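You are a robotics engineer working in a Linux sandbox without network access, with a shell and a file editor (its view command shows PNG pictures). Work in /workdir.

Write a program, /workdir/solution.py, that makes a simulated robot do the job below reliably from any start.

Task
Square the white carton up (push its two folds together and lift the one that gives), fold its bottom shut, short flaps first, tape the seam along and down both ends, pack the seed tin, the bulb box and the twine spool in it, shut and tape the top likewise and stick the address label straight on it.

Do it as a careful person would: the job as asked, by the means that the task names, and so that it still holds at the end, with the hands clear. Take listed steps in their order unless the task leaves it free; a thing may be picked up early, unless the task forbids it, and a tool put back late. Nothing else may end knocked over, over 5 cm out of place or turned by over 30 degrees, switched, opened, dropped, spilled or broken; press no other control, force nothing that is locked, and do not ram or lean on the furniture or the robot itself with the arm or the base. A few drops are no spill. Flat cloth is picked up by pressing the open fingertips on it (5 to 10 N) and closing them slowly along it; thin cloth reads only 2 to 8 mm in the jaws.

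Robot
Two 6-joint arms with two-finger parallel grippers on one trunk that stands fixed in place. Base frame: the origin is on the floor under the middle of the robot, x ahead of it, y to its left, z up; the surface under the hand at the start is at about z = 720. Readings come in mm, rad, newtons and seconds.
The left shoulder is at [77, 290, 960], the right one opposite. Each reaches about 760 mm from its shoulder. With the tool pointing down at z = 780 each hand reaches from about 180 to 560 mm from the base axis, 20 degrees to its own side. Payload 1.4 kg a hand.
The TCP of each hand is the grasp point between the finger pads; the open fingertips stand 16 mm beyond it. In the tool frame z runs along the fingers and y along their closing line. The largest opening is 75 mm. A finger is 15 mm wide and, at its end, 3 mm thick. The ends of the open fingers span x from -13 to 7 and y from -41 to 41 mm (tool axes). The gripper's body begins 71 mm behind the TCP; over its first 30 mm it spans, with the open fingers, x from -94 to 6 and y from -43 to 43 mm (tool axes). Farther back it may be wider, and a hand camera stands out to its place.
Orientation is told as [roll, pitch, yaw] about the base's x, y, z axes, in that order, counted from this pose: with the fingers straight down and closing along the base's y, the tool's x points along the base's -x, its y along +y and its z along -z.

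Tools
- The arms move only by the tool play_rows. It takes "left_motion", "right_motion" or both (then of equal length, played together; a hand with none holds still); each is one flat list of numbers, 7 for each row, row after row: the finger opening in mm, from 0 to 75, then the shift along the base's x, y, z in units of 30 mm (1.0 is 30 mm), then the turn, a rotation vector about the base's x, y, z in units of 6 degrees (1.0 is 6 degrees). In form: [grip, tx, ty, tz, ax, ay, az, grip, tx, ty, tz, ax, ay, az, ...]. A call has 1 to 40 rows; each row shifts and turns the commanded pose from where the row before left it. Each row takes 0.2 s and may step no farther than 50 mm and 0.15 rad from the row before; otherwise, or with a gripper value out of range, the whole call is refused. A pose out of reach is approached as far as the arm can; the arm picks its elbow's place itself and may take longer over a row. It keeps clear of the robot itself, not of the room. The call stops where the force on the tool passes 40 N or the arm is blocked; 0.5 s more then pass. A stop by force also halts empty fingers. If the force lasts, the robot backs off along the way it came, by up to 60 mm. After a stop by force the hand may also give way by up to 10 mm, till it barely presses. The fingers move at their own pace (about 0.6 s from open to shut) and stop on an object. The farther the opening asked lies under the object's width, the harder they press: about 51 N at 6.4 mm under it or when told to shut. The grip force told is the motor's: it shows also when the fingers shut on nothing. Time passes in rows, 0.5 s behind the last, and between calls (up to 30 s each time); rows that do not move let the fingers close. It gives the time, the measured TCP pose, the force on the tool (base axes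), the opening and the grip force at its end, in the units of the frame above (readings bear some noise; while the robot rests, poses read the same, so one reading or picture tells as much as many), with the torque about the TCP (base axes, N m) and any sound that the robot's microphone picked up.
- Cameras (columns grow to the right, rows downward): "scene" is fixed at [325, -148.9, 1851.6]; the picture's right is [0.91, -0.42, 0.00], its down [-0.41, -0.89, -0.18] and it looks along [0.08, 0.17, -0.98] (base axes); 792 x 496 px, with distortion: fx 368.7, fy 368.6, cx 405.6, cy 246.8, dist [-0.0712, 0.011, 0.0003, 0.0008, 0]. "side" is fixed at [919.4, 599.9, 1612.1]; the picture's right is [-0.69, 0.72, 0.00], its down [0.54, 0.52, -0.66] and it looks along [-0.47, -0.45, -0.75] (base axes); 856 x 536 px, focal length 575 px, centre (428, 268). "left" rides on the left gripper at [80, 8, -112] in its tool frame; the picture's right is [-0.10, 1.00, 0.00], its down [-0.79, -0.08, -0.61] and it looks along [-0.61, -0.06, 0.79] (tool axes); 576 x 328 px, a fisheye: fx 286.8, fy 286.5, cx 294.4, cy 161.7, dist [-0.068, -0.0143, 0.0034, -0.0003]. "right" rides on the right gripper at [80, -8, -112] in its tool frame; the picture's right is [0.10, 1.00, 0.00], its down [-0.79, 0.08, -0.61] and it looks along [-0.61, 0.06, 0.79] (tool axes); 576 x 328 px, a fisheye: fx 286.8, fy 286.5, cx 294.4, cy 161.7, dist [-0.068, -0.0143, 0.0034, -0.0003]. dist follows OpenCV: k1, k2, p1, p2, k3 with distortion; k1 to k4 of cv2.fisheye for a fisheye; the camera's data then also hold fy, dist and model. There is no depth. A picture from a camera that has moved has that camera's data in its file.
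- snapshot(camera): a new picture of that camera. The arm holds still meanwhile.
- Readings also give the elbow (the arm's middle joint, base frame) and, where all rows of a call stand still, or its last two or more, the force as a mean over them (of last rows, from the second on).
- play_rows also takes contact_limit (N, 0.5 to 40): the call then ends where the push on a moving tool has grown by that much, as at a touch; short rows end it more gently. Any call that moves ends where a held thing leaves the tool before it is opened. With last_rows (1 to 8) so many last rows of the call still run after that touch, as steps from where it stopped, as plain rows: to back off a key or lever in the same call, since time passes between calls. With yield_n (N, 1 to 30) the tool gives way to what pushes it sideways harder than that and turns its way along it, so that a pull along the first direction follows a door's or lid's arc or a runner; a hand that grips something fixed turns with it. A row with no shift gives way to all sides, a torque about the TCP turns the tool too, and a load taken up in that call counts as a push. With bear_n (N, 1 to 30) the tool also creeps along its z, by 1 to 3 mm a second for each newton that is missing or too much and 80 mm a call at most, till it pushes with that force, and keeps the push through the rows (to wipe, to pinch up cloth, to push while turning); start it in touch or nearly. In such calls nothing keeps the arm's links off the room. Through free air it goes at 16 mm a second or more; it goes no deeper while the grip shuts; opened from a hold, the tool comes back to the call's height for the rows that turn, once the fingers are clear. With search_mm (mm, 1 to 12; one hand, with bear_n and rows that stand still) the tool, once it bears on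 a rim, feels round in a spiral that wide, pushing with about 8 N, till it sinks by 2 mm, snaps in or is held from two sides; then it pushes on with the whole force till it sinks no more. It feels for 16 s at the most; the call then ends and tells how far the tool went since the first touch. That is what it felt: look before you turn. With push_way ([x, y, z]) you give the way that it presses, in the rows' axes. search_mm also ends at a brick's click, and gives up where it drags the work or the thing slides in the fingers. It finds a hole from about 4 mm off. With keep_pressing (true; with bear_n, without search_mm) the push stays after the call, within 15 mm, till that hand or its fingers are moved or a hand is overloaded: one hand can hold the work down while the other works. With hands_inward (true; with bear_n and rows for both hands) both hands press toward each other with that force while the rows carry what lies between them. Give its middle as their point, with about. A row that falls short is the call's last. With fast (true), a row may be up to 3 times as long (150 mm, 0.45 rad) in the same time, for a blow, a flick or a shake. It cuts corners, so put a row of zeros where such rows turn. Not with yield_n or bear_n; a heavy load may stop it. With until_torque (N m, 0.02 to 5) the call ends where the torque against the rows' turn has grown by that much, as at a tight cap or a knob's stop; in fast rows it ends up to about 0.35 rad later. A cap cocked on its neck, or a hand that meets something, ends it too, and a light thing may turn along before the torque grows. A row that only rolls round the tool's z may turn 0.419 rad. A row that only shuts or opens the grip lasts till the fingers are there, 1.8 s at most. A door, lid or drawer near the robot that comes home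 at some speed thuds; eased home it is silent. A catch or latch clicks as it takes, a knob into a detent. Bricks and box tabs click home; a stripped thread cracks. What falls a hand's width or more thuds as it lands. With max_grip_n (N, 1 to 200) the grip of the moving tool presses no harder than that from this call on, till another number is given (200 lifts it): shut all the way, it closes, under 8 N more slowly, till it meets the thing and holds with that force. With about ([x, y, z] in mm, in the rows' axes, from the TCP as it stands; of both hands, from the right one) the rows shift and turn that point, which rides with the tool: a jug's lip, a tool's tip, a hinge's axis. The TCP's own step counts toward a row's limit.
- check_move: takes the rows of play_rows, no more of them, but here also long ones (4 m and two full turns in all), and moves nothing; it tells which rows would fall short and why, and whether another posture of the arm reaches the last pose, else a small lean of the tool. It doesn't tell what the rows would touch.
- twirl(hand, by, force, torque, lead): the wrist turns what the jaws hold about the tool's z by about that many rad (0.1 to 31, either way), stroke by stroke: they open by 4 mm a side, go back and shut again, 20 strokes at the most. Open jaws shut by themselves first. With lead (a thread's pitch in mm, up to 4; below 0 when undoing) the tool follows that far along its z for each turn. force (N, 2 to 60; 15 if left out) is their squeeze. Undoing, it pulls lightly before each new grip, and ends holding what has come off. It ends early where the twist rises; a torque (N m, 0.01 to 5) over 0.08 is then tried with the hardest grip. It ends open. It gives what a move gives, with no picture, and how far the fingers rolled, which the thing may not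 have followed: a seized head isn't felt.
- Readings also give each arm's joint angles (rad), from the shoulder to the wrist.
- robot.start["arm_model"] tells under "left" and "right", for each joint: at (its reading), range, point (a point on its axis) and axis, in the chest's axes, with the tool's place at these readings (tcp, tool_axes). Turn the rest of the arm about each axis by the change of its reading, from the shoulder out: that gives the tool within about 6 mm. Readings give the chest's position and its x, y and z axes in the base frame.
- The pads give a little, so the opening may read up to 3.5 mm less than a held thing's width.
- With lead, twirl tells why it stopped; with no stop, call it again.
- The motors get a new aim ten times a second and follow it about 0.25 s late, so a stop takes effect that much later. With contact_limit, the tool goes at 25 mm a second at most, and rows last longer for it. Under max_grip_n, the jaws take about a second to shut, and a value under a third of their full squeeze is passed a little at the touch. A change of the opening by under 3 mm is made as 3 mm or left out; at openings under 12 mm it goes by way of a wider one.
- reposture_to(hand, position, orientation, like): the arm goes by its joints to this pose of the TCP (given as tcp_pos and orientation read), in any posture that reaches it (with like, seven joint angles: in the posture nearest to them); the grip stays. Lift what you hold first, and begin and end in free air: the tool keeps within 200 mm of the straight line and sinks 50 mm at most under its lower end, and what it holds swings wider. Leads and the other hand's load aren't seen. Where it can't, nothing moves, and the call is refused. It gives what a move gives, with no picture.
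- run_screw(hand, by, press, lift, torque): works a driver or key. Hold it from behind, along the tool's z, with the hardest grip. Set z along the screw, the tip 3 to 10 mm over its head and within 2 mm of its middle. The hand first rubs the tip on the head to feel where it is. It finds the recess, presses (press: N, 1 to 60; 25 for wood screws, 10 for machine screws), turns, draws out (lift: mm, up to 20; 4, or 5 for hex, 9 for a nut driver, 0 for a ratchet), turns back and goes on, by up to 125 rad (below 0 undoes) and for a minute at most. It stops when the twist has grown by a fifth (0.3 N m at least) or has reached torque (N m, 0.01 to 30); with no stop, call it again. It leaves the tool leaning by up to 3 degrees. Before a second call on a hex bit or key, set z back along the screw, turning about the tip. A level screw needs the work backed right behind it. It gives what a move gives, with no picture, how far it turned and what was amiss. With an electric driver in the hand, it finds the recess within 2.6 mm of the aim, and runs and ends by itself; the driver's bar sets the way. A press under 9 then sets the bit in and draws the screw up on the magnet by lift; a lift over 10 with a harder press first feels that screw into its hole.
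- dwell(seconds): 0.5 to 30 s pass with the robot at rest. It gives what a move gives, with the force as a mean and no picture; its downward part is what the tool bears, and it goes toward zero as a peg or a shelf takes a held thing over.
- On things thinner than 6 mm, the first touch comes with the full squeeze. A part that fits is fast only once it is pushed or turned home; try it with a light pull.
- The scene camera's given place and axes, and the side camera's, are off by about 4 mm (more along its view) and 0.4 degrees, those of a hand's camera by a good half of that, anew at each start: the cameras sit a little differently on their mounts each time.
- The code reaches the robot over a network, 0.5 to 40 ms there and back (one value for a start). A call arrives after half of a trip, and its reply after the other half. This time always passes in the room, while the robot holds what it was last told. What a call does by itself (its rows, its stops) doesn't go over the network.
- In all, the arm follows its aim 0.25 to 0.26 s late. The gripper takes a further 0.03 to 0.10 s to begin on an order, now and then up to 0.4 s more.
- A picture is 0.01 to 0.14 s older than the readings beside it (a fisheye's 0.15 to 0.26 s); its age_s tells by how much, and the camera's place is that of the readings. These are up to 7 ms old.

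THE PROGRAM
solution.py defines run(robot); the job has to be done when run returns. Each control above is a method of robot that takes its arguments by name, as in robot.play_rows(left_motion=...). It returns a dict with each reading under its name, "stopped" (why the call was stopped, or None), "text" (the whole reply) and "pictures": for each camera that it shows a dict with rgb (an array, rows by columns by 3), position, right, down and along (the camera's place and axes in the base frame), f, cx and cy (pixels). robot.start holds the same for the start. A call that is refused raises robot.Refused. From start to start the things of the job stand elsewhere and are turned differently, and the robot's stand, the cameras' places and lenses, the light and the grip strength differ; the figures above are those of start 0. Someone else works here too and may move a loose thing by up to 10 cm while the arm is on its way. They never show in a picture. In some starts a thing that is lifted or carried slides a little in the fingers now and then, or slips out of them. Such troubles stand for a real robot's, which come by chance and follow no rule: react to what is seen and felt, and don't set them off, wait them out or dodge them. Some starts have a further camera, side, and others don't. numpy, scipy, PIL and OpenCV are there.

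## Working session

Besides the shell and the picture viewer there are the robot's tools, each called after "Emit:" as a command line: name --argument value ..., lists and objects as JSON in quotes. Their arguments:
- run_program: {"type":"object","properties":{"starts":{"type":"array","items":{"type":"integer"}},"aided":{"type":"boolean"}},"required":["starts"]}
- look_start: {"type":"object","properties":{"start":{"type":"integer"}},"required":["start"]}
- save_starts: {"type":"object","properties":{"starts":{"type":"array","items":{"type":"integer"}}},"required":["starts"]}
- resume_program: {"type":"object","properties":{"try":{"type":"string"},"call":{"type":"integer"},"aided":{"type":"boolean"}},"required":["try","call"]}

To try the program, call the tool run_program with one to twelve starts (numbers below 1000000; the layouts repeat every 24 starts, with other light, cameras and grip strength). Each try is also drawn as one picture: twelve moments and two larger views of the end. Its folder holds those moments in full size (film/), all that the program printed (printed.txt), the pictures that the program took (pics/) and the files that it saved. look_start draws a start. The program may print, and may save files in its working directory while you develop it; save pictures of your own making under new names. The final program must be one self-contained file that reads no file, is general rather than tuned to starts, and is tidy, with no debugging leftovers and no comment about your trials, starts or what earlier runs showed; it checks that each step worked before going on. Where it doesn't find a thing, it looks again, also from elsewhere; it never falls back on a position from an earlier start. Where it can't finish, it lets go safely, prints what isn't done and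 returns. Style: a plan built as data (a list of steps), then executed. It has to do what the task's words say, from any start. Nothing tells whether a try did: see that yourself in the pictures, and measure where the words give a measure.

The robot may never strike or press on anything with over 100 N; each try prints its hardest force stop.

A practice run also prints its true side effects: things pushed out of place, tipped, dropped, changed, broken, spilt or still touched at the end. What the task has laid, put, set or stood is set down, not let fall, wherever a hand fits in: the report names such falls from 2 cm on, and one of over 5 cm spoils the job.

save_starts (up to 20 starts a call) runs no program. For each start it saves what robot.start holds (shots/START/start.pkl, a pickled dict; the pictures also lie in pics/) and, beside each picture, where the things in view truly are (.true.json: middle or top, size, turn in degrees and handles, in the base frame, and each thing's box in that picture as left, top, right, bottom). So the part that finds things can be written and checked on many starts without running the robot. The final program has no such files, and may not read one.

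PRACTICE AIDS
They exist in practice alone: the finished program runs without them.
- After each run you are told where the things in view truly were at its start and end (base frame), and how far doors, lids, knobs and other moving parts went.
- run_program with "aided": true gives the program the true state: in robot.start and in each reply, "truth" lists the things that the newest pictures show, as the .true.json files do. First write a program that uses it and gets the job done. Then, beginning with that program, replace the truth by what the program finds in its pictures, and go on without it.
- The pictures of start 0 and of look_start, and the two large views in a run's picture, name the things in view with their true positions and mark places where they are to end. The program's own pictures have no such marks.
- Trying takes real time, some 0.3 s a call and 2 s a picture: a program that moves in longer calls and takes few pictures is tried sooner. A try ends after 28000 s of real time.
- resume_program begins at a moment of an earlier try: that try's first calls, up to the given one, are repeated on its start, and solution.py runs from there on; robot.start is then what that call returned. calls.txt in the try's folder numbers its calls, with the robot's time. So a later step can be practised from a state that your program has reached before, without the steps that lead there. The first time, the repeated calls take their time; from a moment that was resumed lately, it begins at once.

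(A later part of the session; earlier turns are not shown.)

```bash
cd /workdir && cat dev/src/50_job* dev/src/55_steps*
```

```text
# ---------------------------------------------------------------- knowing the table

# Views of the flat carton for calibration: inward heading, tilt, roll, the camera's distance.
VIEWS = ((95, 40, -5, 400), (65, 30, 35, 350), (5, 55, 125, 390), (-20, 55, 175, 300),
         (-20, 30, 15, 360), (65, 10, -65, 370), (90, 50, -165, 400), (60, 55, -120, 380))
FIXED = [block(np.eye(4), (230, 2000), (-1500, 1500), (0, TABLE)), block(np.eye(4), (-200, 153), (-360, 360), (0, 960))]


class Bench(Rig):
    """The rig, and what is known about the things on the table."""

    def __init__(self, robot):
        super().__init__(robot)
        self.flat = self.carton = None
        self.outcomes = []      # the ways in which the carton may have come to lie since it was last seen
        self.things, self.board = {}, []

    def around(self, *without):
        """The board and the things on the table as blocks."""
        return self.board + [part for name, pose in self.things.items() if name not in without
                             for part in solids(name, pose)]

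    def obstacles(self, *without):
        """All that an arm can run into, without the named things and the numbered panels of the carton."""
        panels = self.carton.panels() if self.carton else []
        return FIXED + self.around(*without) + [panel for i, panel in enumerate(panels) if i not in without]

    def go(self, orders, speed=240.0):
        self.travel({arm: to if isinstance(to, Order) else Order(to) for arm, to in orders.items()}, self.obstacles(), speed)

    def park(self, *arms):
        away = [arm for arm in arms or self.arms if not arm.parked]
        if away:
            self.go({arm: PARKED for arm in away})

    def search(self, what, finder):
        """Look for something from above; if need be again, with the arms out of the way on this side or that."""
        for swing in (None, 0, -0.5, 0.5):
            if swing is not None:
                self.go({arm: PARKED + [swing, 0, 0, 0, 0, 0] for arm in self.arms})
            found = finder(self.scene())
            if found is not None:
                return found
        raise Failed(f"the {what} is not to be seen")

    def see_flat(self):
        self.flat = self.search("flat carton", find_flat)
        return self.flat

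    def see_lying(self):
        """The pose that the lying carton would have if flat, and how far it is open."""
        self.flat, self.carton = self.search("carton", lambda picture: find_lying(picture, self.flat, self.shapes()))
        return self.flat, self.carton.corner if self.carton else 0

    def see_carton(self):
        guesses = self.outcomes or [self.carton]
        self.carton = self.search("carton", lambda picture: find_carton(picture, guesses, self.shapes()))
        self.outcomes = []
        return self.carton

    def glimpse(self, flaps):
        """Look at the carton, whose flaps should be at these angles now, past the arms; give the picture."""
        guess, picture = self.carton.folded(flaps), self.scene()
        self.carton = find_carton(picture, [guess], self.shapes()) or guess
        return picture

    def see(self, name):
        self.things[name] = self.search(name, find_label if name == LABEL else lambda picture: find_thing(picture, name))
        if name == LABEL:
            self.things[FEEDER] = self.things[LABEL] @ shift(26)
        return self.things[name]

    def shapes(self):
        return np.vstack([arm.shape(arm.joints, arm.grip) for arm in self.arms])

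    def survey(self):
        for arm in self.arms:
            self.anchor(arm, PARKED)
        self.board = find_board(self.scene(), self.see_flat())
        for name in (LABEL, TIN, BULBS, SPOOL, GUN):
            self.see(name)

    def calibrate_arms(self):
        for arm in self.arms:
            flat, views, stuck = self.see_flat(), [], np.zeros(6)
            for heading, tilt, roll, distance in VIEWS:
                poses = [arm.view(flat[:3, 3] + (x, 0, 10), -arm.side * heading, tilt, -arm.side * roll, distance)
                         for x in (0, 40, -30, 80)]
                poses = [pose for pose in poses if arm.ease([pose], 75, self.obstacles()) > 10]
                if poses:
                    self.go({arm: Order(poses[0], 75)})
                    views.append((*self.glance(arm), arm.bent))
                    stuck += np.clip(arm.aim - arm.joints, -0.01, 0.01) * arm.way
            arm.friction = arm.friction + stuck / (len(views) + 4)
            self.park(arm)
            if not calibrate(arm, views, flat):
                raise Failed(f"the {arm.name} arm could not be calibrated")
# ---------------------------------------------------------------- the steps

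# Where the carton stands for folding and taping, for turning over and for packing: there both arms reach best.
FOLDING, FLIPPING, PACKING = on_table(485, 20, 44), on_table(465, 0, 90), on_table(440, -25, 40)
ELBOW_ROOM = block(np.eye(4), (300, 660), (-235, 250), (TABLE, TABLE + 60))
FLOOR = 6 - HEIGHT / 2


def pinch(carton, index, angle, along, heading, lean, up=40.0, out=0.0):
    """The fingers astride a flap."""
    return carton.flap(index, angle) @ tool((0, along, up), heading, lean) @ shift(z=-out)


def short_pinch(carton, arm, lean, out=0.0):
    """The fingers astride the short flap on the arm's own side; drawn back, they point away from the shoulder."""
    hand = pinch(carton, 1 - arm.side, 0, 8 * arm.side, -90 * arm.side, lean, 50, out)
    tilt = out / 2.4 * hand[:2, 1] @ unit(arm.base[:2] - hand[:2, 3])
    return hand @ shift(z=FINGERTIP) @ rx(tilt) @ shift(z=-FINGERTIP)


def flap_push(carton, index, angle, up, along):
    """A point on a creased flap's outer face, and the push that holds the flap at that angle."""
    flap = carton.flap(index, angle)
    moment = (250, 320)[index % 2] * np.clip((angle - carton.flaps[index]) / 29, 0, 1)
    return carry(flap, [3, along, up]), -flap[:3, 0] * moment / up


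def pin(flat, y, z):
    return flat @ tool((-65, y, z), 80, 35, -80)


def hook(flat, angle):
    """The open hand over the carton, with the tip of one finger behind the fold that is lifted to an angle."""
    fold = flat @ shift(28 + 150 * cos(angle), -40, 150 * sin(angle) - angle / 10) @ rx(max(0, 20 - angle / 2.5))
    return fold @ tool((0, 0, 0), 180, np.interp(angle, [0, 30, 90, 140], [17, 30, 40, 50]), -90) @ shift(y=35)


def spindle(carton, arm, up, roll, apart=0.0):
    """The shut fingertips on the end wall on the arm's own side, with the carton raised and rolled between them."""
    pivot = shift(z=up) @ carton.wall(1 - arm.side) @ shift(1.5 + apart, -4 * arm.side, -25)
    askew = bearing(pivot[:, 0]) - bearing(carton.pose[:2, 3] - (60, 0)) - 90 * arm.side
    return pivot @ rz(-askew / 2) @ rx(-45 * arm.side) @ tool((0, 0, 0), 180, 71 - apart / 2, arm.side * (165 - roll))


def holding(carton, turn=48, tilt=75):
    """The shut fingertips on the top, well beside the seam."""
    return carton.seam @ tool((-55, -60, 1), turn, tilt)


def top_grasp(name, turn, tilt, lean=0.0, along=0.0):
    """The hand across the top of a thing, in the thing's frame."""
    return rz(turn) @ shift(along, 0, SIZES[name][2] - 17) @ rx(lean) @ tool((0, 0, 0), 0, tilt)


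def gun_grasp(along, tilt, turn):
    """The hand across the gun's handle, in the gun's frame."""
    return shift(along, HANDLE) @ rz(turn) @ ry(180 - tilt)


CARRYING, TAPING = gun_grasp(-206, 15, 0), gun_grasp(-186, -5, 180)
# The hand is nearly as long as the carton; its tilt and the place of its grip bring a box to the far end.
BOX_GRIPS = [(turn, tilt, 0, along) for tilt, along in ((8, -26), (12, -18), (4, -34)) for turn in (0, 180)]
SPOOL_GRIPS = [(turn, -16) for turn in range(0, 360, 15)]
HOLDS = ((48, 75), (48, 65), (40, 70), (48, 55), (32, 70), (40, 55), (24, 65))
ROLLING = ((50, 0), (55, 30), (50, 60), (40, 90), (28, 135), (10, 184), (-27, 184))


def stuffing(name):
    """Balls that fill a thing's lower half."""
    if name == GUN:
        return moved(GUN_REST, GUN_SHAPE)
    x, y = np.array(SIZES[name][:2]) / (2.6 if name == SPOOL else 2) - 8
    return np.c_[cuboid((-x, x), (-y, y), [10]), np.full(9, 10)]


class Job(Bench):
    """The steps of the job. Each looks first, may be begun anew, and raises Failed unless it has worked."""

    def __init__(self, robot):
        super().__init__(robot)
        self.gun_home = self.gun_park = None
        self.flat_goal = self.folding = self.flipping = self.packing = None
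        self.weight = 1.7   # the carton's, in N
        self.rise = 0.0     # how much higher than reckoned the gun's roller meets the carton

    def recover(self):
        """Back out of any touch, put back what is still held, and draw the arms in."""
        for arm in self.arms:
            if arm.taken is None or arm.width < 10:
                arm.unload()
            if not arm.parked:
                here = arm.pose
                with suppress(Failed):
                    self.move({arm: Order(here, None if arm.taken or arm.width < 0.5 else min(75, arm.width + 20)), "rows": 3})
                    self.move({arm: shift(z=70) @ here if arm.taken else shift(z=15) @ here @ shift(z=-55)}, speed=60)
        for arm in self.arms:
            if arm.taken:
                self.set_down(arm, *arm.taken)
        self.park()

    # ---- loose things

    def close_on(self, arm, name, grasp, width, force):
        """Come down on a thing from just above it, grip it and lift it."""
        pose = self.things[name] @ grasp
        self.move({arm: pose @ shift(z=-58), "speed": 100}, {arm: pose @ shift(z=-30)}, speed=50)
        self.settle(arm, within=2)
        self.move({arm: pose}, speed=30)
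        if arm.lag @ pose[:3, 2] > 9:
            raise Failed(f"a finger came down on the {name}")
        self.shut(force, arm)
        if abs(arm.width + 1 - width) > 5:
            raise Failed(f"the {name} is not in the fingers")
        arm.taken = name, self.things.pop(name), grasp
        arm.held = moved(inverse(grasp), stuffing(name))
        arm.load = WEIGHTS[name], carry(inverse(grasp), (-125, 42, 29) if name == GUN else (0, 0, 18))
        self.move({arm: shift(z=65) @ pose}, speed=70)

    def pick(self, arm, name, grips):
        """Take a small thing, after a close look at it; tell by which of the grips."""
        for _ in range(4):
            pose = self.things[name]
            grip = arm.choose(grips, lambda g: [shift(z=z) @ pose @ top_grasp(name, *g) for z in (0, 65)], 75,
                              self.obstacles(name), 7)
            grasp = top_grasp(name, *grip)
            self.go({arm: Order(pose @ grasp @ shift(22, 0, -105), 75)})
            seen = find_thing(self.glance(arm)[0], name)
            if seen is None:
                self.park(arm)
                self.see(name)
                continue
            turn = wrap(difference(pose, seen)[5], 180) * (name != SPOOL)
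            self.things[name] = on_table(*seen[:2, 3], bearing(pose[:, 0]) + turn)
            if norm((seen - pose)[:2, 3]) < 18 and abs(turn) < 8:
                self.close_on(arm, name, grasp, SIZES[name][1], 12)
                return grip
        raise Failed(f"the {name} could not be taken")

    def set_down(self, arm, name, pose, grasp):
        hand = pose @ grasp
        self.go({arm: shift(z=65) @ hand}, 150)
        self.move({arm: shift(z=14) @ hand}, speed=80)
        arm.unload()
        self.move({arm: shift(z=-2) @ hand}, speed=25)
        self.move({arm: Order(grip=min(75, arm.width + 28)), "rows": 4}, {arm: shift(z=65) @ hand})
        self.things[name] = pose

    def shift_thing(self, arm, name, keep_free):
        """Move a small thing to a free place within easy reach."""
        old = self.things[name]
        grips = [grip[::-1] for grip in product((0, 8, -8, 18, -18), (0, 15, 30, 45), range(0, 360, 45 if name == SPOOL else 180))]
        grasp = top_grasp(name, *self.pick(arm, name, grips))
        places = [on_table(x, arm.side * y, yaw) for x in range(400, 500, 20) for y in range(280, 541, 20)
                  for yaw in (90, -90, 45, -135, 135, -45, 0, 180)]
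        places.sort(key=lambda place: norm((place - old)[:2, 3]))
        place = arm.choose(places, lambda p: [p @ grasp], 75, self.around() + keep_free, 22)
        self.set_down(arm, name, place, grasp)
        self.park(arm)
        self.see(name)

    def make_room(self, name):
        """Move a thing that lies in the way of the work, or too far off to be taken with the hand upright."""
        pose = self.see(name)
        ease = max(self.right.ease([shift(z=z) @ pose @ top_grasp(name, *grip) for z in (0, 65)], 75,
                                   self.around(name, TIN)) for grip in BOX_GRIPS)
        if gap(moved(pose, stuffing(name)), [ELBOW_ROOM]) < 0 or ease < 6:
            feeder = block(self.things[FEEDER], (-130, 90), (-95, 95), (0, 75))
            self.shift_thing(self.right, name, [ELBOW_ROOM, self.flat_block(self.flat), feeder])

    @staticmethod
    def flat_block(flat, swing=0):
        return block(flat, (-182 - swing, 182), (-128, 128), (0, 60))

    # ---- the tape gun

    def take_gun(self, grasp):
        pose, grasp = self.see(GUN), GUN_REST @ grasp
        self.go({self.left: Order(pose @ grasp @ shift(z=-85), 60)})
        self.close_on(self.left, GUN, grasp, 22, 200)

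    def clear_of_feeder(self, place, height, hands):
        """The place, swung round the robot until the carton and the right hand have room beside the feeder."""
        feeder = self.around(GUN, SPOOL, TIN, BULBS)

        def room(pose):
            corners = np.c_[carry(pose, cuboid((-LENGTH / 2, LENGTH / 2), (-WIDTH / 2, WIDTH / 2), [70])), np.full(9, 20)]
            return min(12, gap(corners, feeder), self.right.ease(hands(Carton(pose @ shift(z=height))), 0, feeder))
        return max((shift(60) @ rz(angle) @ shift(-60) @ place for angle in range(0, 19, 2)), key=room)

    def choose_places(self):
        """Where to work on the carton, and where to lay the gun so that the hand can take it either way round."""
        right = self.right
        self.flat_goal = right.choose([on_table(530, y, -90 - (y - 20) / 4) for y in range(30, 141, 10)],
                                      lambda flat: [hook(flat @ shift(25, 15), 0), hook(flat, 139)], 70, self.around(GUN, SPOOL))
        self.folding = self.clear_of_feeder(FOLDING, HEIGHT / 2, lambda carton: [holding(carton)])
        self.packing = self.clear_of_feeder(PACKING, HEIGHT / 2, lambda carton: [short_pinch(carton, right, 20)])
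        self.flipping = self.clear_of_feeder(FLIPPING, HEIGHT / 2 + FLAP,
                                             lambda carton: [spindle(carton, right, *stage) for stage in ROLLING])
        keep_free = [self.flat_block(self.flat), self.flat_block(self.flat_goal, 55),
                     block(self.flipping, (0, 255), (-100, 80), (0, 60))]
        places = [on_table(x, y, yaw) @ shift(195, -HANDLE) for y in range(420, 581, 20)
                  for x in range(380, 541, 20) for yaw in (-60, -45, -75, -30)]
< truncated lines 300-562 >
..., up=0.0):
            point, push = flap_push(carton, FAR, angle, reach, 5)
            return Order(tool(point + up * Z, heading - 90, 32) @ shift(y=-39), 75, 0.8 * push)
        left.point = np.array([0, 39, FINGERTIP])
        self.go({left: far(far_rest - 10, up=35), right: near(near_rest - 10, 35)})
        self.move({right: near(near_rest - 10)}, {right: near(72)}, {right: near(87)}, speed=50)
        self.move({left: far(far_rest - 8)}, {left: far(68, 61)}, {left: far(79, 66)}, speed=40)
        self.settle(left, within=3)
        self.move({left: far(93, 67)}, speed=25)
        left.unload()
        self.move({right: near(70).to}, {right: shift(*-110 * carton.pose[:3, 0]) @ near(70, 30).to})
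        self.glimpse({FAR: 86, NEAR: 86})
        if min(self.carton.flaps[:4:2]) < 70 or abs((inverse(carton.pose) @ self.carton.pose)[0, 3]) > 14:
            raise Failed("a short flap slipped past the fingers")
        self.carton = carton.folded({FAR: 88, NEAR: 88})
        self.roll_flap(right, RIGHT, [(-76, 90, lean, 42) for lean in (70, 64, 58)], 66, 31, 70,
                       [{left: shift(z=up) @ left.goal @ shift(z=-60)} for up in (0, 50)])
        self.park()
        flaps = self.see_carton().flaps
        if min(flaps[FAR], flaps[NEAR]) < 65 or flaps[RIGHT] < 18:
            raise Failed("the short flaps did not stay down")

    def fold_long_flaps(self):
        """Press the right long flap down, crease the left one, and press both flat, so that they stay as a low roof."""
        finger = {self.right: (RIGHT, 5, 0, 0, 53)}
        if self.carton.flaps[LEFT] < 22:
            self.press_flaps(finger, 93, 46)
            self.roll_flap(self.right, LEFT, [(72, -90, lean, 48) for lean in (70, 62, 54, 46)], 70, 36, 90)
            self.park()
            if self.see_carton().flaps[LEFT] < 22:
                raise Failed("the left long flap took no crease")
        self.press_flaps({self.left: (LEFT, -20, -90, 0, 50), **finger}, 93, 46)

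    # ---- taping

    def roller(self, along, up, pitch, push=(0, 0), speed=40.0):
        """A leg that takes the gun's roller to a place in the plane of the seam, its handle ahead and raised."""
        seam = self.carton.seam
        gun = seam @ shift(along, 3, up + self.rise - 11) @ ry(-pitch) @ rz(180) @ rx(90)
        return {self.left: Order(gun @ TAPING, push=push[0] * seam[:3, 0] + push[1] * Z), "rows": 2, "speed": speed}

    def land_roller(self, along, pitch):
        self.move(self.roller(along, 12, pitch, (0, -5.5), 15))
        self.rise = np.clip(self.rise - self.left.lag[2], -6, 14)

    def run_out(self):
        """Roll the tape on to the far end and down it, and cut it off. The roller goes round the edge out of touch."""
        at, down, back = self.roller, (0, -5.5), (-5, 0)
        self.move(at(57, 12, 45, down), at(101, 12, 25, down))
        self.move(at(101, 14, 25), at(123, 14, 20))
        self.move(at(123, -4, 20))
        self.move(at(117, -4, 20, back, 20))
        self.move(at(117, -55, 20, back))
        self.move(*(at(117, -52, pitch, (-4, 0)) for pitch in (35, 48, 60)))
        self.move(at(157, -45, 60), at(157, 80, 55, speed=100))

    def first_strip(self):
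        """Squeeze the roof flat between the right hand's fingers, and tape its far half down."""
        seam, at = self.carton.seam, self.roller

        def astride(angle, force, up=0.0):
            hand = seam @ tool((-80, 0, 60 * cos(angle) + 2 + up), 0, 55)
            return {self.right: Order(hand, min(75, 154 - 120 * sin(angle)), -force * Z)}
        self.go(astride(30, 0, 50))
        self.move(astride(30, 0, 15))
        self.move(*map(astride, range(40, 91, 10), (1, 3, 6, 9, 12, 15)), speed=30)
        if self.right.tip[2] > seam[2, 3] + 12:
            raise Failed("the long flaps do not shut")
        self.glimpse(dict.fromkeys(range(4), SHUT))
        self.go({self.left: at(17, 60, 45)[self.left]}, 150)
        self.move(at(17, 22, 45))
        self.land_roller(17, 45)
        self.run_out()
        self.move({self.right: shift(z=45) @ self.right.goal})

    def whole_strip(self):
        """Hold the carton down beside the seam, and tape from the near end over the seam to the far end."""
        at, on, down = self.roller, (5, 0), (0, -5.5)
        track = block(self.carton.seam, (-190, 190), (-35, 35), (-70, 250))
        hold = self.right.choose([holding(self.carton, *way) for way in HOLDS], lambda pose: [pose, shift(z=50) @ pose], 0,
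                                 [track, *self.around()], 4)
        self.go({self.right: Order(shift(z=35) @ hold, 0)})
        self.touch(self.right, hold, 19)
        self.glimpse({})
        self.go({self.left: at(-137, 70, 70)[self.left]}, 150)
        self.move(at(-132, -45, 75, speed=100), at(-117, -45, 75, on, 15), at(-117, -6, 75, on))
        self.move(at(-117, min(self.left.lag[2], 14) - 4, 75, on))
        self.move(at(-121, 0, 75), at(-121, 18, 70))
        self.move(at(-88, 18, 50))
        self.land_roller(-88, 50)
        self.move(at(-47, 12, 45, down))
        self.run_out()
        self.move({self.right: shift(z=50) @ hold})

    def seam_taped(self, start):
        picture = self.glimpse({})
        return taped(picture, self.carton.seam, range(start, 98, 3)) > 0.95

    def ends_taped(self):
        """Look at both end walls with the hand cameras."""
        walls = dict(zip(self.arms, map(self.carton.wall, (FAR, NEAR))))
        views = {arm: [arm.view(carry(wall, [0, 0, 25]), bearing(-wall[:, 0]) + arm.side * aside, tilt, 0, distance)
                       for aside in (30, 45, 58, 70) for tilt in (25, 35, 15) for distance in (260, 310)]
                 for arm, wall in walls.items()}
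        self.go({arm: Order(arm.choose(views[arm], lambda view: [view], 75, self.obstacles(), 20), 75) for arm in self.arms})
        shares = [taped(picture, wall @ ry(90), range(-40, -16, 2))
                  for picture, wall in zip(self.glance(*self.arms), walls.values())]
        self.park()
        return min(shares) > 0.9

    def tape(self):
        if self.carton.flaps[LEFT] == SHUT and not self.seam_taped(45):
            self.carton = self.carton.folded({LEFT: 46, RIGHT: 46})
        self.take_gun(TAPING)
        self.left.point = inverse(TAPING)[:3, 3]
        if self.see_carton().flaps[LEFT] != SHUT:
            self.first_strip()
        self.whole_strip()
        self.left.point = Z * FINGERTIP
        self.set_down(self.left, GUN, self.gun_park, GUN_REST @ TAPING)
        self.park()
        if not (self.seam_taped(-96) and self.ends_taped()):
            raise Failed("the tape has gaps")

    # ---- turning over and packing

    def line_up(self):
        """Slide the carton round on its top flaps until its ends face the two arms."""
        for _ in range(4):
            seam = self.see_carton().seam
            goal = shift(z=seam[2, 3] - TABLE) @ self.flipping
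            if close(seam, goal, 20, 6):
                return self.carton
            self.slide(seam, goal, [(85, 40, 0), (-85, -40, 0)], 1, 40, 32, 4)
            self.carton = self.carton._replace(pose=shift(z=-HEIGHT / 2) @ goal)
        raise Failed("the carton would not slide round")

    def turn_over(self):
        """Lift the carton between two fingertips on its ends, and roll it upright with them."""
        if self.see_carton().flaps[LEFT] != SHUT:
            return
        carton = self.line_up()

        def hands(up, roll, force=0.0, apart=0.0):
            return {arm: Order(spindle(carton, arm, up, roll, apart), 0, -force * carton.wall(1 - arm.side)[:3, 0])
                    for arm in self.arms}
        self.go(hands(60, 0, apart=55))
        self.move(hands(0, 0, apart=20), {**hands(0, 0), "speed": 30}, {**hands(0, 0, 7), "rows": 4})
        for arm in self.arms:
            arm.load = (self.weight / 2, arm.point)
        self.move(*(hands(up, roll, 7) for up, roll in ROLLING[:-1]), {**hands(*ROLLING[-1], 7), "speed": 40}, speed=65)
        for arm in self.arms:
            arm.unload()
        self.move({**hands(-27, 184), "rows": 3}, hands(10, 175, apart=45))
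        self.carton = Carton(shift(z=2 - FLAP) @ carton.pose, 90, (0,) * 4 + (90,) * 4)
        self.park()
        if taped(self.scene(), carton.seam, range(-60, 60, 3)) > 0.5:
            self.carton = carton
            raise Failed("the carton did not turn")
        self.see_carton()

    def inside(self, name):
        """Whether a thing shows on the floor of the open carton."""
        picture = self.glimpse({})
        points = grid(self.carton.pose @ shift(z=FLOOR + SIZES[name][2]), range(-100, 101, 4), range(-70, 71, 4)).reshape(-1, 3)
        points = points[in_sight(points, picture.pose[:3, 3], self.carton.panels())]
        mask = ndimage.binary_opening(TINTS[name](*balanced(picture)), np.ones((3, 3)))
        return 16 * read_at(mask, picture.project(points), 0).sum() > 650

    def lower_into(self, arm, grasp, along, across, lean):
        """Take a thing in through the middle of the opening and set it down at one side, with the hand leaning."""
        def hand(up, share=1.0, swing=0.0):
            place = shift(along * (0.6 + 0.4 * share), across * share, FLOOR + up + 28 * abs(sin(lean)))
            pose = self.carton.pose @ place @ rx(lean * share) @ grasp
            return {arm: nudged(pose, np.r_[0, 0, 0, swing * unit(np.cross(pose[:3, 3] - arm.base, Z))])}
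        way = [hand(205, 0, 20), hand(110, 0.5, 7), hand(55)]
        self.go(way[0], 170)
        self.settle(arm, within=3)
        self.move(*way[1:], hand(12), speed=60)
        if arm.lag[2] < -15:
            self.move(*way[::-1], speed=60)
            raise Failed("the hand is stuck in the carton")
        arm.unload()
        self.move(hand(-2), speed=25)
        self.move({arm: Order(grip=arm.width + 13), "rows": 4})
        self.move(*way[::-1], speed=90)
        self.park(arm)

    def pack(self, name, along, across, lean):
        """Pack a box lengthwise with the right hand, or the spool with the left."""
        self.turn(self.packing)
        if not self.inside(name):
            self.see(name)
            arm, grips = (self.left, SPOOL_GRIPS) if name == SPOOL else (self.right, BOX_GRIPS)
            grip = self.pick(arm, name, grips)
            self.lower_into(arm, top_grasp(name, 0, *grip[1:]), along, across, lean)
            if not self.inside(name):
                raise Failed(f"the {name} does not show in the carton")
        self.weight += WEIGHTS[name]

    # ---- the label

    def stick_label(self):
        """Peel the label off by its free end, lay it on the top, and dab it down with the other hand."""
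        left, right = self.arms
        goal = self.see_carton().seam @ shift(0, -32, 1.5)
        label = self.see(LABEL) @ shift(z=SIZES[LABEL][2])
        pattern = face_view(self.scene(), label, 104, 66)

        def hand(frame, grip, up=0.0):
            pitch, heading, roll = grip
            return frame @ shift(-46, 0, up) @ ry(pitch) @ tool((0, 0, 0), heading, 90, roll)

        def dab(along, up, force=0.0):
            return {left: Order(goal @ tool((along, 10, up), -105, 28), 0, -force * Z), "speed": 20 if force else 100}
        grip = right.choose(product((20, 28, 36, 44), (0, 20, -20, 40, -40), (-90, 90)),
                            lambda g: [hand(label @ shift(-35), g), hand(label, g), hand(label, g, 90),
                                       hand(goal, g, 70), hand(goal @ shift(-40), g, 4)],
                            24, FIXED + self.around(LABEL, FEEDER), 10)
        self.go({right: Order(hand(label @ shift(-45), grip, 50), 24)})
        self.move({right: hand(label @ shift(-35), grip)})
        self.settle(right, within=2)
        self.move({right: hand(label, grip)}, speed=30)
        self.shut(20, right)
        self.move({right: hand(label, grip, 50), "speed": 30}, {right: hand(label, grip, 110)}, speed=60)
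        del self.things[LABEL]
        self.go({right: hand(goal @ shift(10), grip, 100)}, 120)
        if find_print(self.scene(), label, pattern) is not None:
            raise Failed("the label stayed on the feeder")
        self.move({right: hand(goal @ shift(11), grip, 55)}, speed=60)
        self.move({right: hand(goal @ shift(4), grip, 25)}, {right: hand(goal, grip, 4)}, speed=30)
        self.go({left: dab(38, 60)[left]})
        self.move(dab(38, 15), dab(38, 0, 4))
        self.move(dab(38, 20), dab(-3, 15), dab(-3, 0, 7))
        self.move({right: Order(hand(goal, grip, 7), 8), "rows": 3}, {right: hand(goal @ shift(-40), grip, 7)}, speed=20)
        self.move({right: hand(goal @ shift(-60), grip, 50)})
        self.park(right)
        self.move(dab(-3, 20), dab(-40, 15), dab(-40, 0, 5))
        self.move(dab(-40, 60))
        self.park()
        turn = find_print(self.scene(), self.see_carton().seam, pattern)
        if turn is None or abs(turn) > 8:
            raise Failed("the label does not lie straight on the carton")


def closing(end):
    return [(f"crease the short {end} flaps", Job.crease_short_flaps),
            (f"fold the short {end} flaps", Job.press_short_flaps),
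            (f"tuck the short {end} flaps in", Job.tuck_short_flaps),
            (f"fold the long {end} flaps", Job.fold_long_flaps),
            (f"tape the {end}", Job.tape)]


PLAN = [
    ("find the things", Job.survey),
    ("calibrate the arms", Job.calibrate_arms),
    ("make room beside the bulb box", Job.make_room, BULBS),
    ("make room beside the seed tin", Job.make_room, TIN),
    ("choose the working places", Job.choose_places),
    ("lay the tape gun ready", Job.park_gun),
    ("slide the flat carton to its place", Job.place_flat),
    ("square the carton up", Job.square_up),
    ("stand it bottom up", Job.stand_up),
    *closing("bottom"),
    ("line the carton up", Job.line_up),
    ("turn it over", Job.turn_over),
    ("pack the seed tin", Job.pack, TIN, 44, 41, 16),
    ("pack the bulb box", Job.pack, BULBS, 44, -41, -16),
    ("pack the twine spool", Job.pack, SPOOL, -46, -21, -11),
    *closing("top"),
    ("put the tape gun back", Job.return_gun),
    ("stick the label on", Job.stick_label),
]


def attempt(job, what, step, *arguments, tries=4):
    """Do a step; after a failure, let go and begin it anew."""
    for left in reversed(range(tries)):
        try:
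            return step(job, *arguments)
        except (Failed, job.robot.Refused) as trouble:
            print(f"Trying to {what}: {trouble}.")
            with suppress(Failed, job.robot.Refused):
                job.recover()
            if not left:
                raise Failed(trouble) from None


def run(robot):
    job = Job(robot)
    for index, step in enumerate(PLAN):
        try:
            attempt(job, *step)
        except Failed:
            print("Not done:", "; ".join(what for what, *_ in PLAN[index:]))
            return
    print("The carton is packed, taped and labelled.")
```

```bash
cd /workdir && sed -n 195,470p dev/src/55_steps.py
```

```text
        self.folding = self.clear_of_feeder(FOLDING, HEIGHT / 2, lambda carton: [holding(carton)])
        self.packing = self.clear_of_feeder(PACKING, HEIGHT / 2, lambda carton: [short_pinch(carton, right, 20)])
        self.flipping = self.clear_of_feeder(FLIPPING, HEIGHT / 2 + FLAP,
                                             lambda carton: [spindle(carton, right, *stage) for stage in ROLLING])
        keep_free = [self.flat_block(self.flat), self.flat_block(self.flat_goal, 55),
                     block(self.flipping, (0, 255), (-100, 80), (0, 60))]
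        places = [on_table(x, y, yaw) @ shift(195, -HANDLE) for y in range(420, 581, 20)
                  for x in range(380, 541, 20) for yaw in (-60, -45, -75, -30)]
        places = [p for p in places if carry(p, [-125, 42, 0])[1] < 540
                  and self.left.ease([p @ shift(z=z) @ g for z in (29, 94) for g in (CARRYING, TAPING)], 60, FIXED) > 8]
        for without in ((GUN,), (GUN, SPOOL)):
            rooms = [gap(moved(p, stuffing(GUN)), keep_free + self.around(*without)) for p in places]
            self.gun_park = places[np.argmax(np.minimum(rooms, 45))]
            if max(rooms) > 25:
                break
        if SPOOL in without:
            self.shift_thing(self.left, SPOOL, keep_free + [block(self.gun_park, (-310, 20), (-25, 120), (0, 60))])

    def park_gun(self):
        self.gun_home = self.things[GUN] if self.gun_home is None else self.gun_home
        self.take_gun(CARRYING)
        self.set_down(self.left, GUN, self.gun_park, GUN_REST @ CARRYING)
        self.park()

    def return_gun(self):
        self.take_gun(CARRYING)
        blocks = self.around() + (self.carton.panels() if self.carton else [])
        home = self.left.choose([shift(y=y) @ self.gun_home for y in (0, 15, 30)],
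                                lambda p: [p @ GUN_REST @ CARRYING], 50, blocks, 10)
        self.set_down(self.left, GUN, home, GUN_REST @ CARRYING)
        self.park()
        if not close(self.gun_home @ shift(-141, 50), self.see(GUN) @ shift(-141, 50), 42, 20):
            raise Failed("the tape gun is not back in its place")

    # ---- opening the carton

    def slide(self, start, end, spots, height, inward, tilt, force):
        """Slide what lies at one pose to another, with the shut fingertips pressed on two spots of it."""
        def hands(part, up=0.0, press=0.0, drag=0.0):
            here, ahead = between(start, end, part), between(start, end, part + 0.01)
            return {arm: Order(tool(carry(here, spot) + (height + up) * Z, -arm.side * inward, tilt), 0,
                               press * (drag * unit(carry(ahead, spot) - carry(here, spot)) - Z))
                    for arm, spot in zip(self.arms, spots)}
        self.go(hands(0, 70))
        self.move(hands(0, 15), {**hands(0, -2), "speed": 25}, {**hands(0, 0, force), "rows": 3})
        beyond = 1 + 6 / norm(carry(end, spots) - carry(start, spots), axis=1).max()
        self.move(*(hands(part, 0, force, 0.35) for part in np.linspace(0.01, beyond, 5)), speed=40)
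        self.move(hands(1), hands(1, 60))
        self.park()

    def place_flat(self):
        rim = np.c_[FLAT_POINTS[~FLAT_LINES], np.zeros((~FLAT_LINES).sum())]
        for stroke in range(7):
            flat = self.see_flat()
            if close(flat, self.flat_goal, 12 + 2 * stroke, 4 + stroke / 2):
                return flat
            turn = np.clip(difference(flat, self.flat_goal)[5], -55, 55)

            def room(*poses):
                return min(gap(moved(between(a, b, part), rim), self.around())
                           for a, b in zip(poses, poses[1:]) for part in np.linspace(0.1, 1, 10))
            yaw, goal = bearing(flat[:, 0]), self.flat_goal[:2, 3]
            ends = [on_table(x, y, yaw + part * turn) for part in (1, 0.3) for x, y in
                    [goal, *product((500, 470, 440), goal[1] + np.array([0, 30, -30, 60]))]]
            end = max(ends, key=lambda pose: min(12, room(flat, pose, self.flat_goal)))
            spots = [carry(rz(-yaw - difference(flat, end)[5] / 2), [0, 95 * arm.side, 0]) for arm in self.arms]
            self.slide(flat, end, spots, 8, 28, 25, 4 + stroke / 2)
        raise Failed("the flat carton would not slide to its place")

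    def pin_down(self, flat):
        """Slip the left fingertips onto the narrow rim by which the lower layer sticks out, and press it down."""
        left = self.left
        table = self.touch(left, pin(flat, -140, 0), 10)
        self.move({left: pin(flat, -140, 0)})
        hover = table + 8
        for _ in range(5):
            self.move({left: pin(flat, -160, hover + 6)}, {left: pin(flat, -154, hover)}, {left: pin(flat, -131, hover)}, speed=30)
            self.settle(left)
            self.move({left: pin(flat, -118, hover)}, speed=12)
            too_low = left.tip[2] < TABLE + table + 4.3
            self.move({left: Order(pin(flat, -117, table + 3), push=-10 * Z), "rows": 4})
            if not too_low and -0.7 < left.tip[2] - TABLE - table < 5.5:
                return
            hover += 1 if left.tip[2] < TABLE + table + 5.5 else -1
            self.move({left: pin(flat, -121, hover + 8)}, speed=30)
        raise Failed("the fingers missed the rim of the lower layer")

    def square_up(self):
        """Hold the lower layer down, push the fold that gives toward the other and lift it to well past square."""
        left, right = self.arms
        flat, start = self.see_lying()
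        if start > 68:
            return
        if not start and not close(flat, self.flat_goal, 30, 9):
            flat = self.place_flat()
        inward = -flat[:3, 0]
        right.point = np.array([0, -35, FINGERTIP])

        def behind(back, up):
            return shift(*-back * inward + up * Z) @ hook(flat, start)

        def lifted(angle, force):
            return {right: Order(hook(flat, angle), push=force * inward), "speed": np.clip(angle, 25, 70)}
        self.go({left: Order(pin(flat, -145, 60), 0), right: Order(behind(14, 80), 70)})
        self.pin_down(flat)
        self.move({right: behind(14, 8)}, {right: Order(behind(12, 1), push=-2 * Z), "rows": 4}, speed=70)
        self.move({left: Order(pin(flat, -117, 4), push=-17 * Z - 2 * inward),
                   right: Order(behind(-2, 1), push=6 * inward - Z), "rows": 6})
        self.move(*(lifted(angle, force) for angle, force in zip((7, 18, 32, 50, 72, 95, 117, 139), (5, 5, 4, 3, 2, 2, 2, 2))
                    if angle > start))
        self.move(*(lifted(angle, 0) for angle in (123, 107, 91, 75)))
        self.move({right: shift(z=70) @ hook(flat, 72)}, {left: pin(flat, -135, 15), "speed": 60}, {left: pin(flat, -160, 70)})
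        right.unload()
        self.carton = lying_carton(flat, 79)
        self.park()
        if self.see_lying()[1] < 68:
            raise Failed("the carton did not open")

    def grip_short_flaps(self, carton, leans):
        self.go({arm: Order(short_pinch(carton, arm, leans[arm], 48), 40) for arm in self.arms})
        self.move({arm: short_pinch(carton, arm, leans[arm]) for arm in self.arms}, speed=60)
        self.shut(25, *self.arms)
        self.check_flaps(*self.arms)
        for arm in self.arms:
            arm.load = (self.weight / 2, Z * 100)

    @staticmethod
    def check_flaps(*arms):
        if any(not 0.8 < arm.width < 9 for arm in arms):
            raise Failed("a flap is not in the fingers")

    def bring(self, poses, leans, speed=55.0):
        self.move(*({arm: short_pinch(Carton(pose), arm, leans[arm]) for arm in self.arms} for pose in poses), speed=speed)
        self.carton = self.carton._replace(pose=poses[-1])

    def release_short_flaps(self, pose, leans):
        for arm in self.arms:
            arm.unload()
        self.bring([pose], leans, 30)
        self.move({**{arm: Order(grip=50) for arm in self.arms}, "rows": 3},
                  {arm: short_pinch(Carton(pose), arm, leans[arm], 48) for arm in self.arms})
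        self.park()

    def stand_up(self):
        """Tip the lying carton onto its top flaps, by its short bottom flaps."""
        lying = self.see_carton()
        if lying.pose[2, 2] > 0.5:
            return
        foot = lying.wall(LEFT)[:3, 3]
        start, end = on_table(*foot[:2], bearing(lying.pose[:, 0])), on_table(465, 10, 90)

        def tipped(angle, up=6):
            return between(start, end, angle / 90) @ shift(z=76 * cos(angle) + 127 * sin(angle) + up) @ rx(angle - 90)
        leans = dict.fromkeys(self.arms, -30)
        self.grip_short_flaps(lying, leans)
        self.outcomes = [lying, Carton(tipped(90, -1), 87)]
        self.bring([tipped(angle) for angle in (0, 15, 30, 48)] + [tipped(48, 0)], leans)
        for arm in self.arms:
            leans[arm] = 20
            self.move({arm: Order(grip=25), "rows": 3}, {arm: short_pinch(Carton(tipped(48, 0)), arm, 20)}, speed=100)
            self.shut(25, arm)
        self.bring([tipped(angle) for angle in (60, 75, 90)], leans)
        self.release_short_flaps(tipped(90, -1), leans)
        if self.see_carton().pose[2, 2] < 0.5:
            raise Failed("the carton fell back on its side")

    def turn(self, place):
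        """Take the standing carton to a place by its short flaps."""
        for _ in range(5):
            carton = self.see_carton()
            goal = shift(z=carton.pose[2, 3] - TABLE) @ place
            if close(carton.pose, goal, 16, 4):
                return
            for part in (1, 0.6, 0.35):
                way = [shift(z=6) @ between(carton.pose, goal, part * step) for step in np.linspace(0, 1, 6)]

                def path(arm, lean):
                    return [short_pinch(Carton(pose), arm, lean, out) for pose in way for out in (0, 48)]
                leans = {arm: arm.choose((20, 32, 8, 44, -5, 55, -18, -30), lambda lean: path(arm, lean), 40, FIXED + self.around())
                         for arm in self.arms}
                if min(arm.ease(path(arm, leans[arm]), 40, FIXED) for arm in self.arms) > 5:
                    break
            self.grip_short_flaps(carton, leans)
            self.outcomes = [carton, carton._replace(pose=shift(z=-6) @ way[-1])]
            self.bring(way, leans)
            self.release_short_flaps(shift(z=-6) @ way[-1], leans)
        raise Failed("the carton would not come to its place")

    # ---- folding

    def roll_flap(self, arm, index, grips, peak, rest, out, midway=()):
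        """Crease a flap by turning it between the finger pads, which loads the carton with no push."""
        carton, start = self.carton, self.carton.flaps[index]

        def hand(grip, angle, out=0.0):
            return pinch(carton, index, angle, *grip, out)
        grip = arm.choose(grips, lambda g: [hand(g, start, out), hand(g, start), hand(g, peak / 2), hand(g, peak),
                                            hand(g, rest, out)], 24, FIXED + self.around(), 9)
        self.go({arm: Order(hand(grip, start, out), 40)})
        self.move({arm: hand(grip, start)}, speed=60)
        self.shut(40, arm)
        self.check_flaps(arm)
        legs = [{arm: Order(hand(grip, angle), push=-2 * Z), "speed": 65} for angle in np.linspace(start, peak, 7)[1:]]
        self.move(*legs[:4])
        if norm(arm.lag) > 17:
            self.move(*legs[2::-1], {arm: hand(grip, start)}, {arm: Order(grip=40), "rows": 3}, {arm: hand(grip, start, out)})
            raise Failed("a flap jams")
        self.move(*midway, *legs[4:])
        self.move({arm: hand(grip, (peak + rest) / 2)}, {arm: hand(grip, rest)}, {arm: Order(grip=22), "rows": 3},
                  {arm: hand(grip, rest, out)}, speed=85)
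        self.carton = carton.folded({index: rest})

    def crease_short_flaps(self):
        self.turn(self.folding)
        for index, along, heading, leans in ((FAR, -10, -90, (35, 45, 25)), (NEAR, 0, 90, (25, 35, 15))):
            if self.carton.flaps[index] < 12:
                self.roll_flap(self.left, index, [(along, heading, lean, 40) for lean in leans], 47, 22, 55)
        self.park()
        if min(self.see_carton().flaps[:4:2]) < 10:
            raise Failed("a short flap took no crease")

    def press_flaps(self, fingers, peak, rest):
        """Press creased flaps far down, so that they spring back less; the hands' pushes on the carton cancel.

        For each arm, fingers has its flap, the place along it, the hand's heading and roll, and its least tilt.
        Without a flap of its own, the left hand braces the left wall.
        """
        carton, flaps = self.see_carton(), {arm: finger[0] for arm, finger in fingers.items()}
        start, extra = min(carton.flaps[index] for index in flaps.values()), dict.fromkeys(fingers, 0.0)
        if start > rest - 8:
            return

        def hands(angle, up=0.0, share=1.0):
            orders = {}
            for arm, (index, along, turn, roll, least) in fingers.items():
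                point, push = flap_push(carton, index, angle, np.interp(angle, (55, 85), (60, 51)), along)
                hand = tool(point + up * Z, bearing(carton.pose[:, 0]) + turn, np.clip(105 - angle, least, 53), roll)
                orders[arm] = Order(hand, 0, share * (push + extra[arm] * unit(push)))
            brace = carton.wall(LEFT) @ tool((3 + up / 1.5, -5, 38 + up), 180, 60)
            return {self.left: Order(brace, 0, orders[self.right].push * [-1, -1, 0]), **orders}
        self.go(hands(start - 14, 45))
        self.move(hands(start - 14), {**hands(start + 2), "speed": 40})
        for angle in np.arange(peak, start + 6, -12)[::-1]:
            for _ in range(3):
                self.move(hands(angle), speed=40)
                behind = {arm: -arm.lag @ carton.flap(index, angle)[:3, 0] for arm, index in flaps.items()}
                extra = {arm: np.clip(extra[arm] + 0.12 * behind[arm], -1, 3) for arm in flaps}
                if max(behind.values()) < 6:
                    break
        self.move(*(hands(angle, share=0) for angle in (rest + 25, rest + 5, rest - 15)), hands(rest - 15, 50, 0))
        self.carton = carton.folded(dict.fromkeys(flaps.values(), rest))
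        self.park()
        if min(np.take(self.see_carton().flaps, list(flaps.values()))) < rest - 12:
            raise Failed("the flaps spring up too far")

    def press_short_flaps(self):
        self.press_flaps({self.left: (FAR, 0, 250, 15, 30), self.right: (NEAR, 0, 0, 0, 28)}, 108, 55)

    def tuck_short_flaps(self):
        """Hold both short flaps down with the open left hand, and lay the right long flap over them."""
        left, right = self.arms
        carton = self.see_carton()
        heading, (far_rest, _, near_rest) = bearing(carton.pose[:, 0]), carton.flaps[:3]
        if min(far_rest, near_rest) > 68 and carton.flaps[RIGHT] > 17:
            return

        def near(angle, up=0.0):
            point, push = flap_push(carton, NEAR, angle, 45, -5)
            return Order(tool(point + up * Z, heading + 5, 55), 0, 0.8 * push)

        def far(angle, reach=56, up=0.0):
            point, push = flap_push(carton, FAR, angle, reach, 5)
            return Order(tool(point + up * Z, heading - 90, 32) @ shift(y=-39), 75, 0.8 * push)
        left.point = np.array([0, 39, FINGERTIP])
        self.go({left: far(far_rest - 10, up=35), right: near(near_rest - 10, 35)})
        self.move({right: near(near_rest - 10)}, {right: near(72)}, {right: near(87)}, speed=50)
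```

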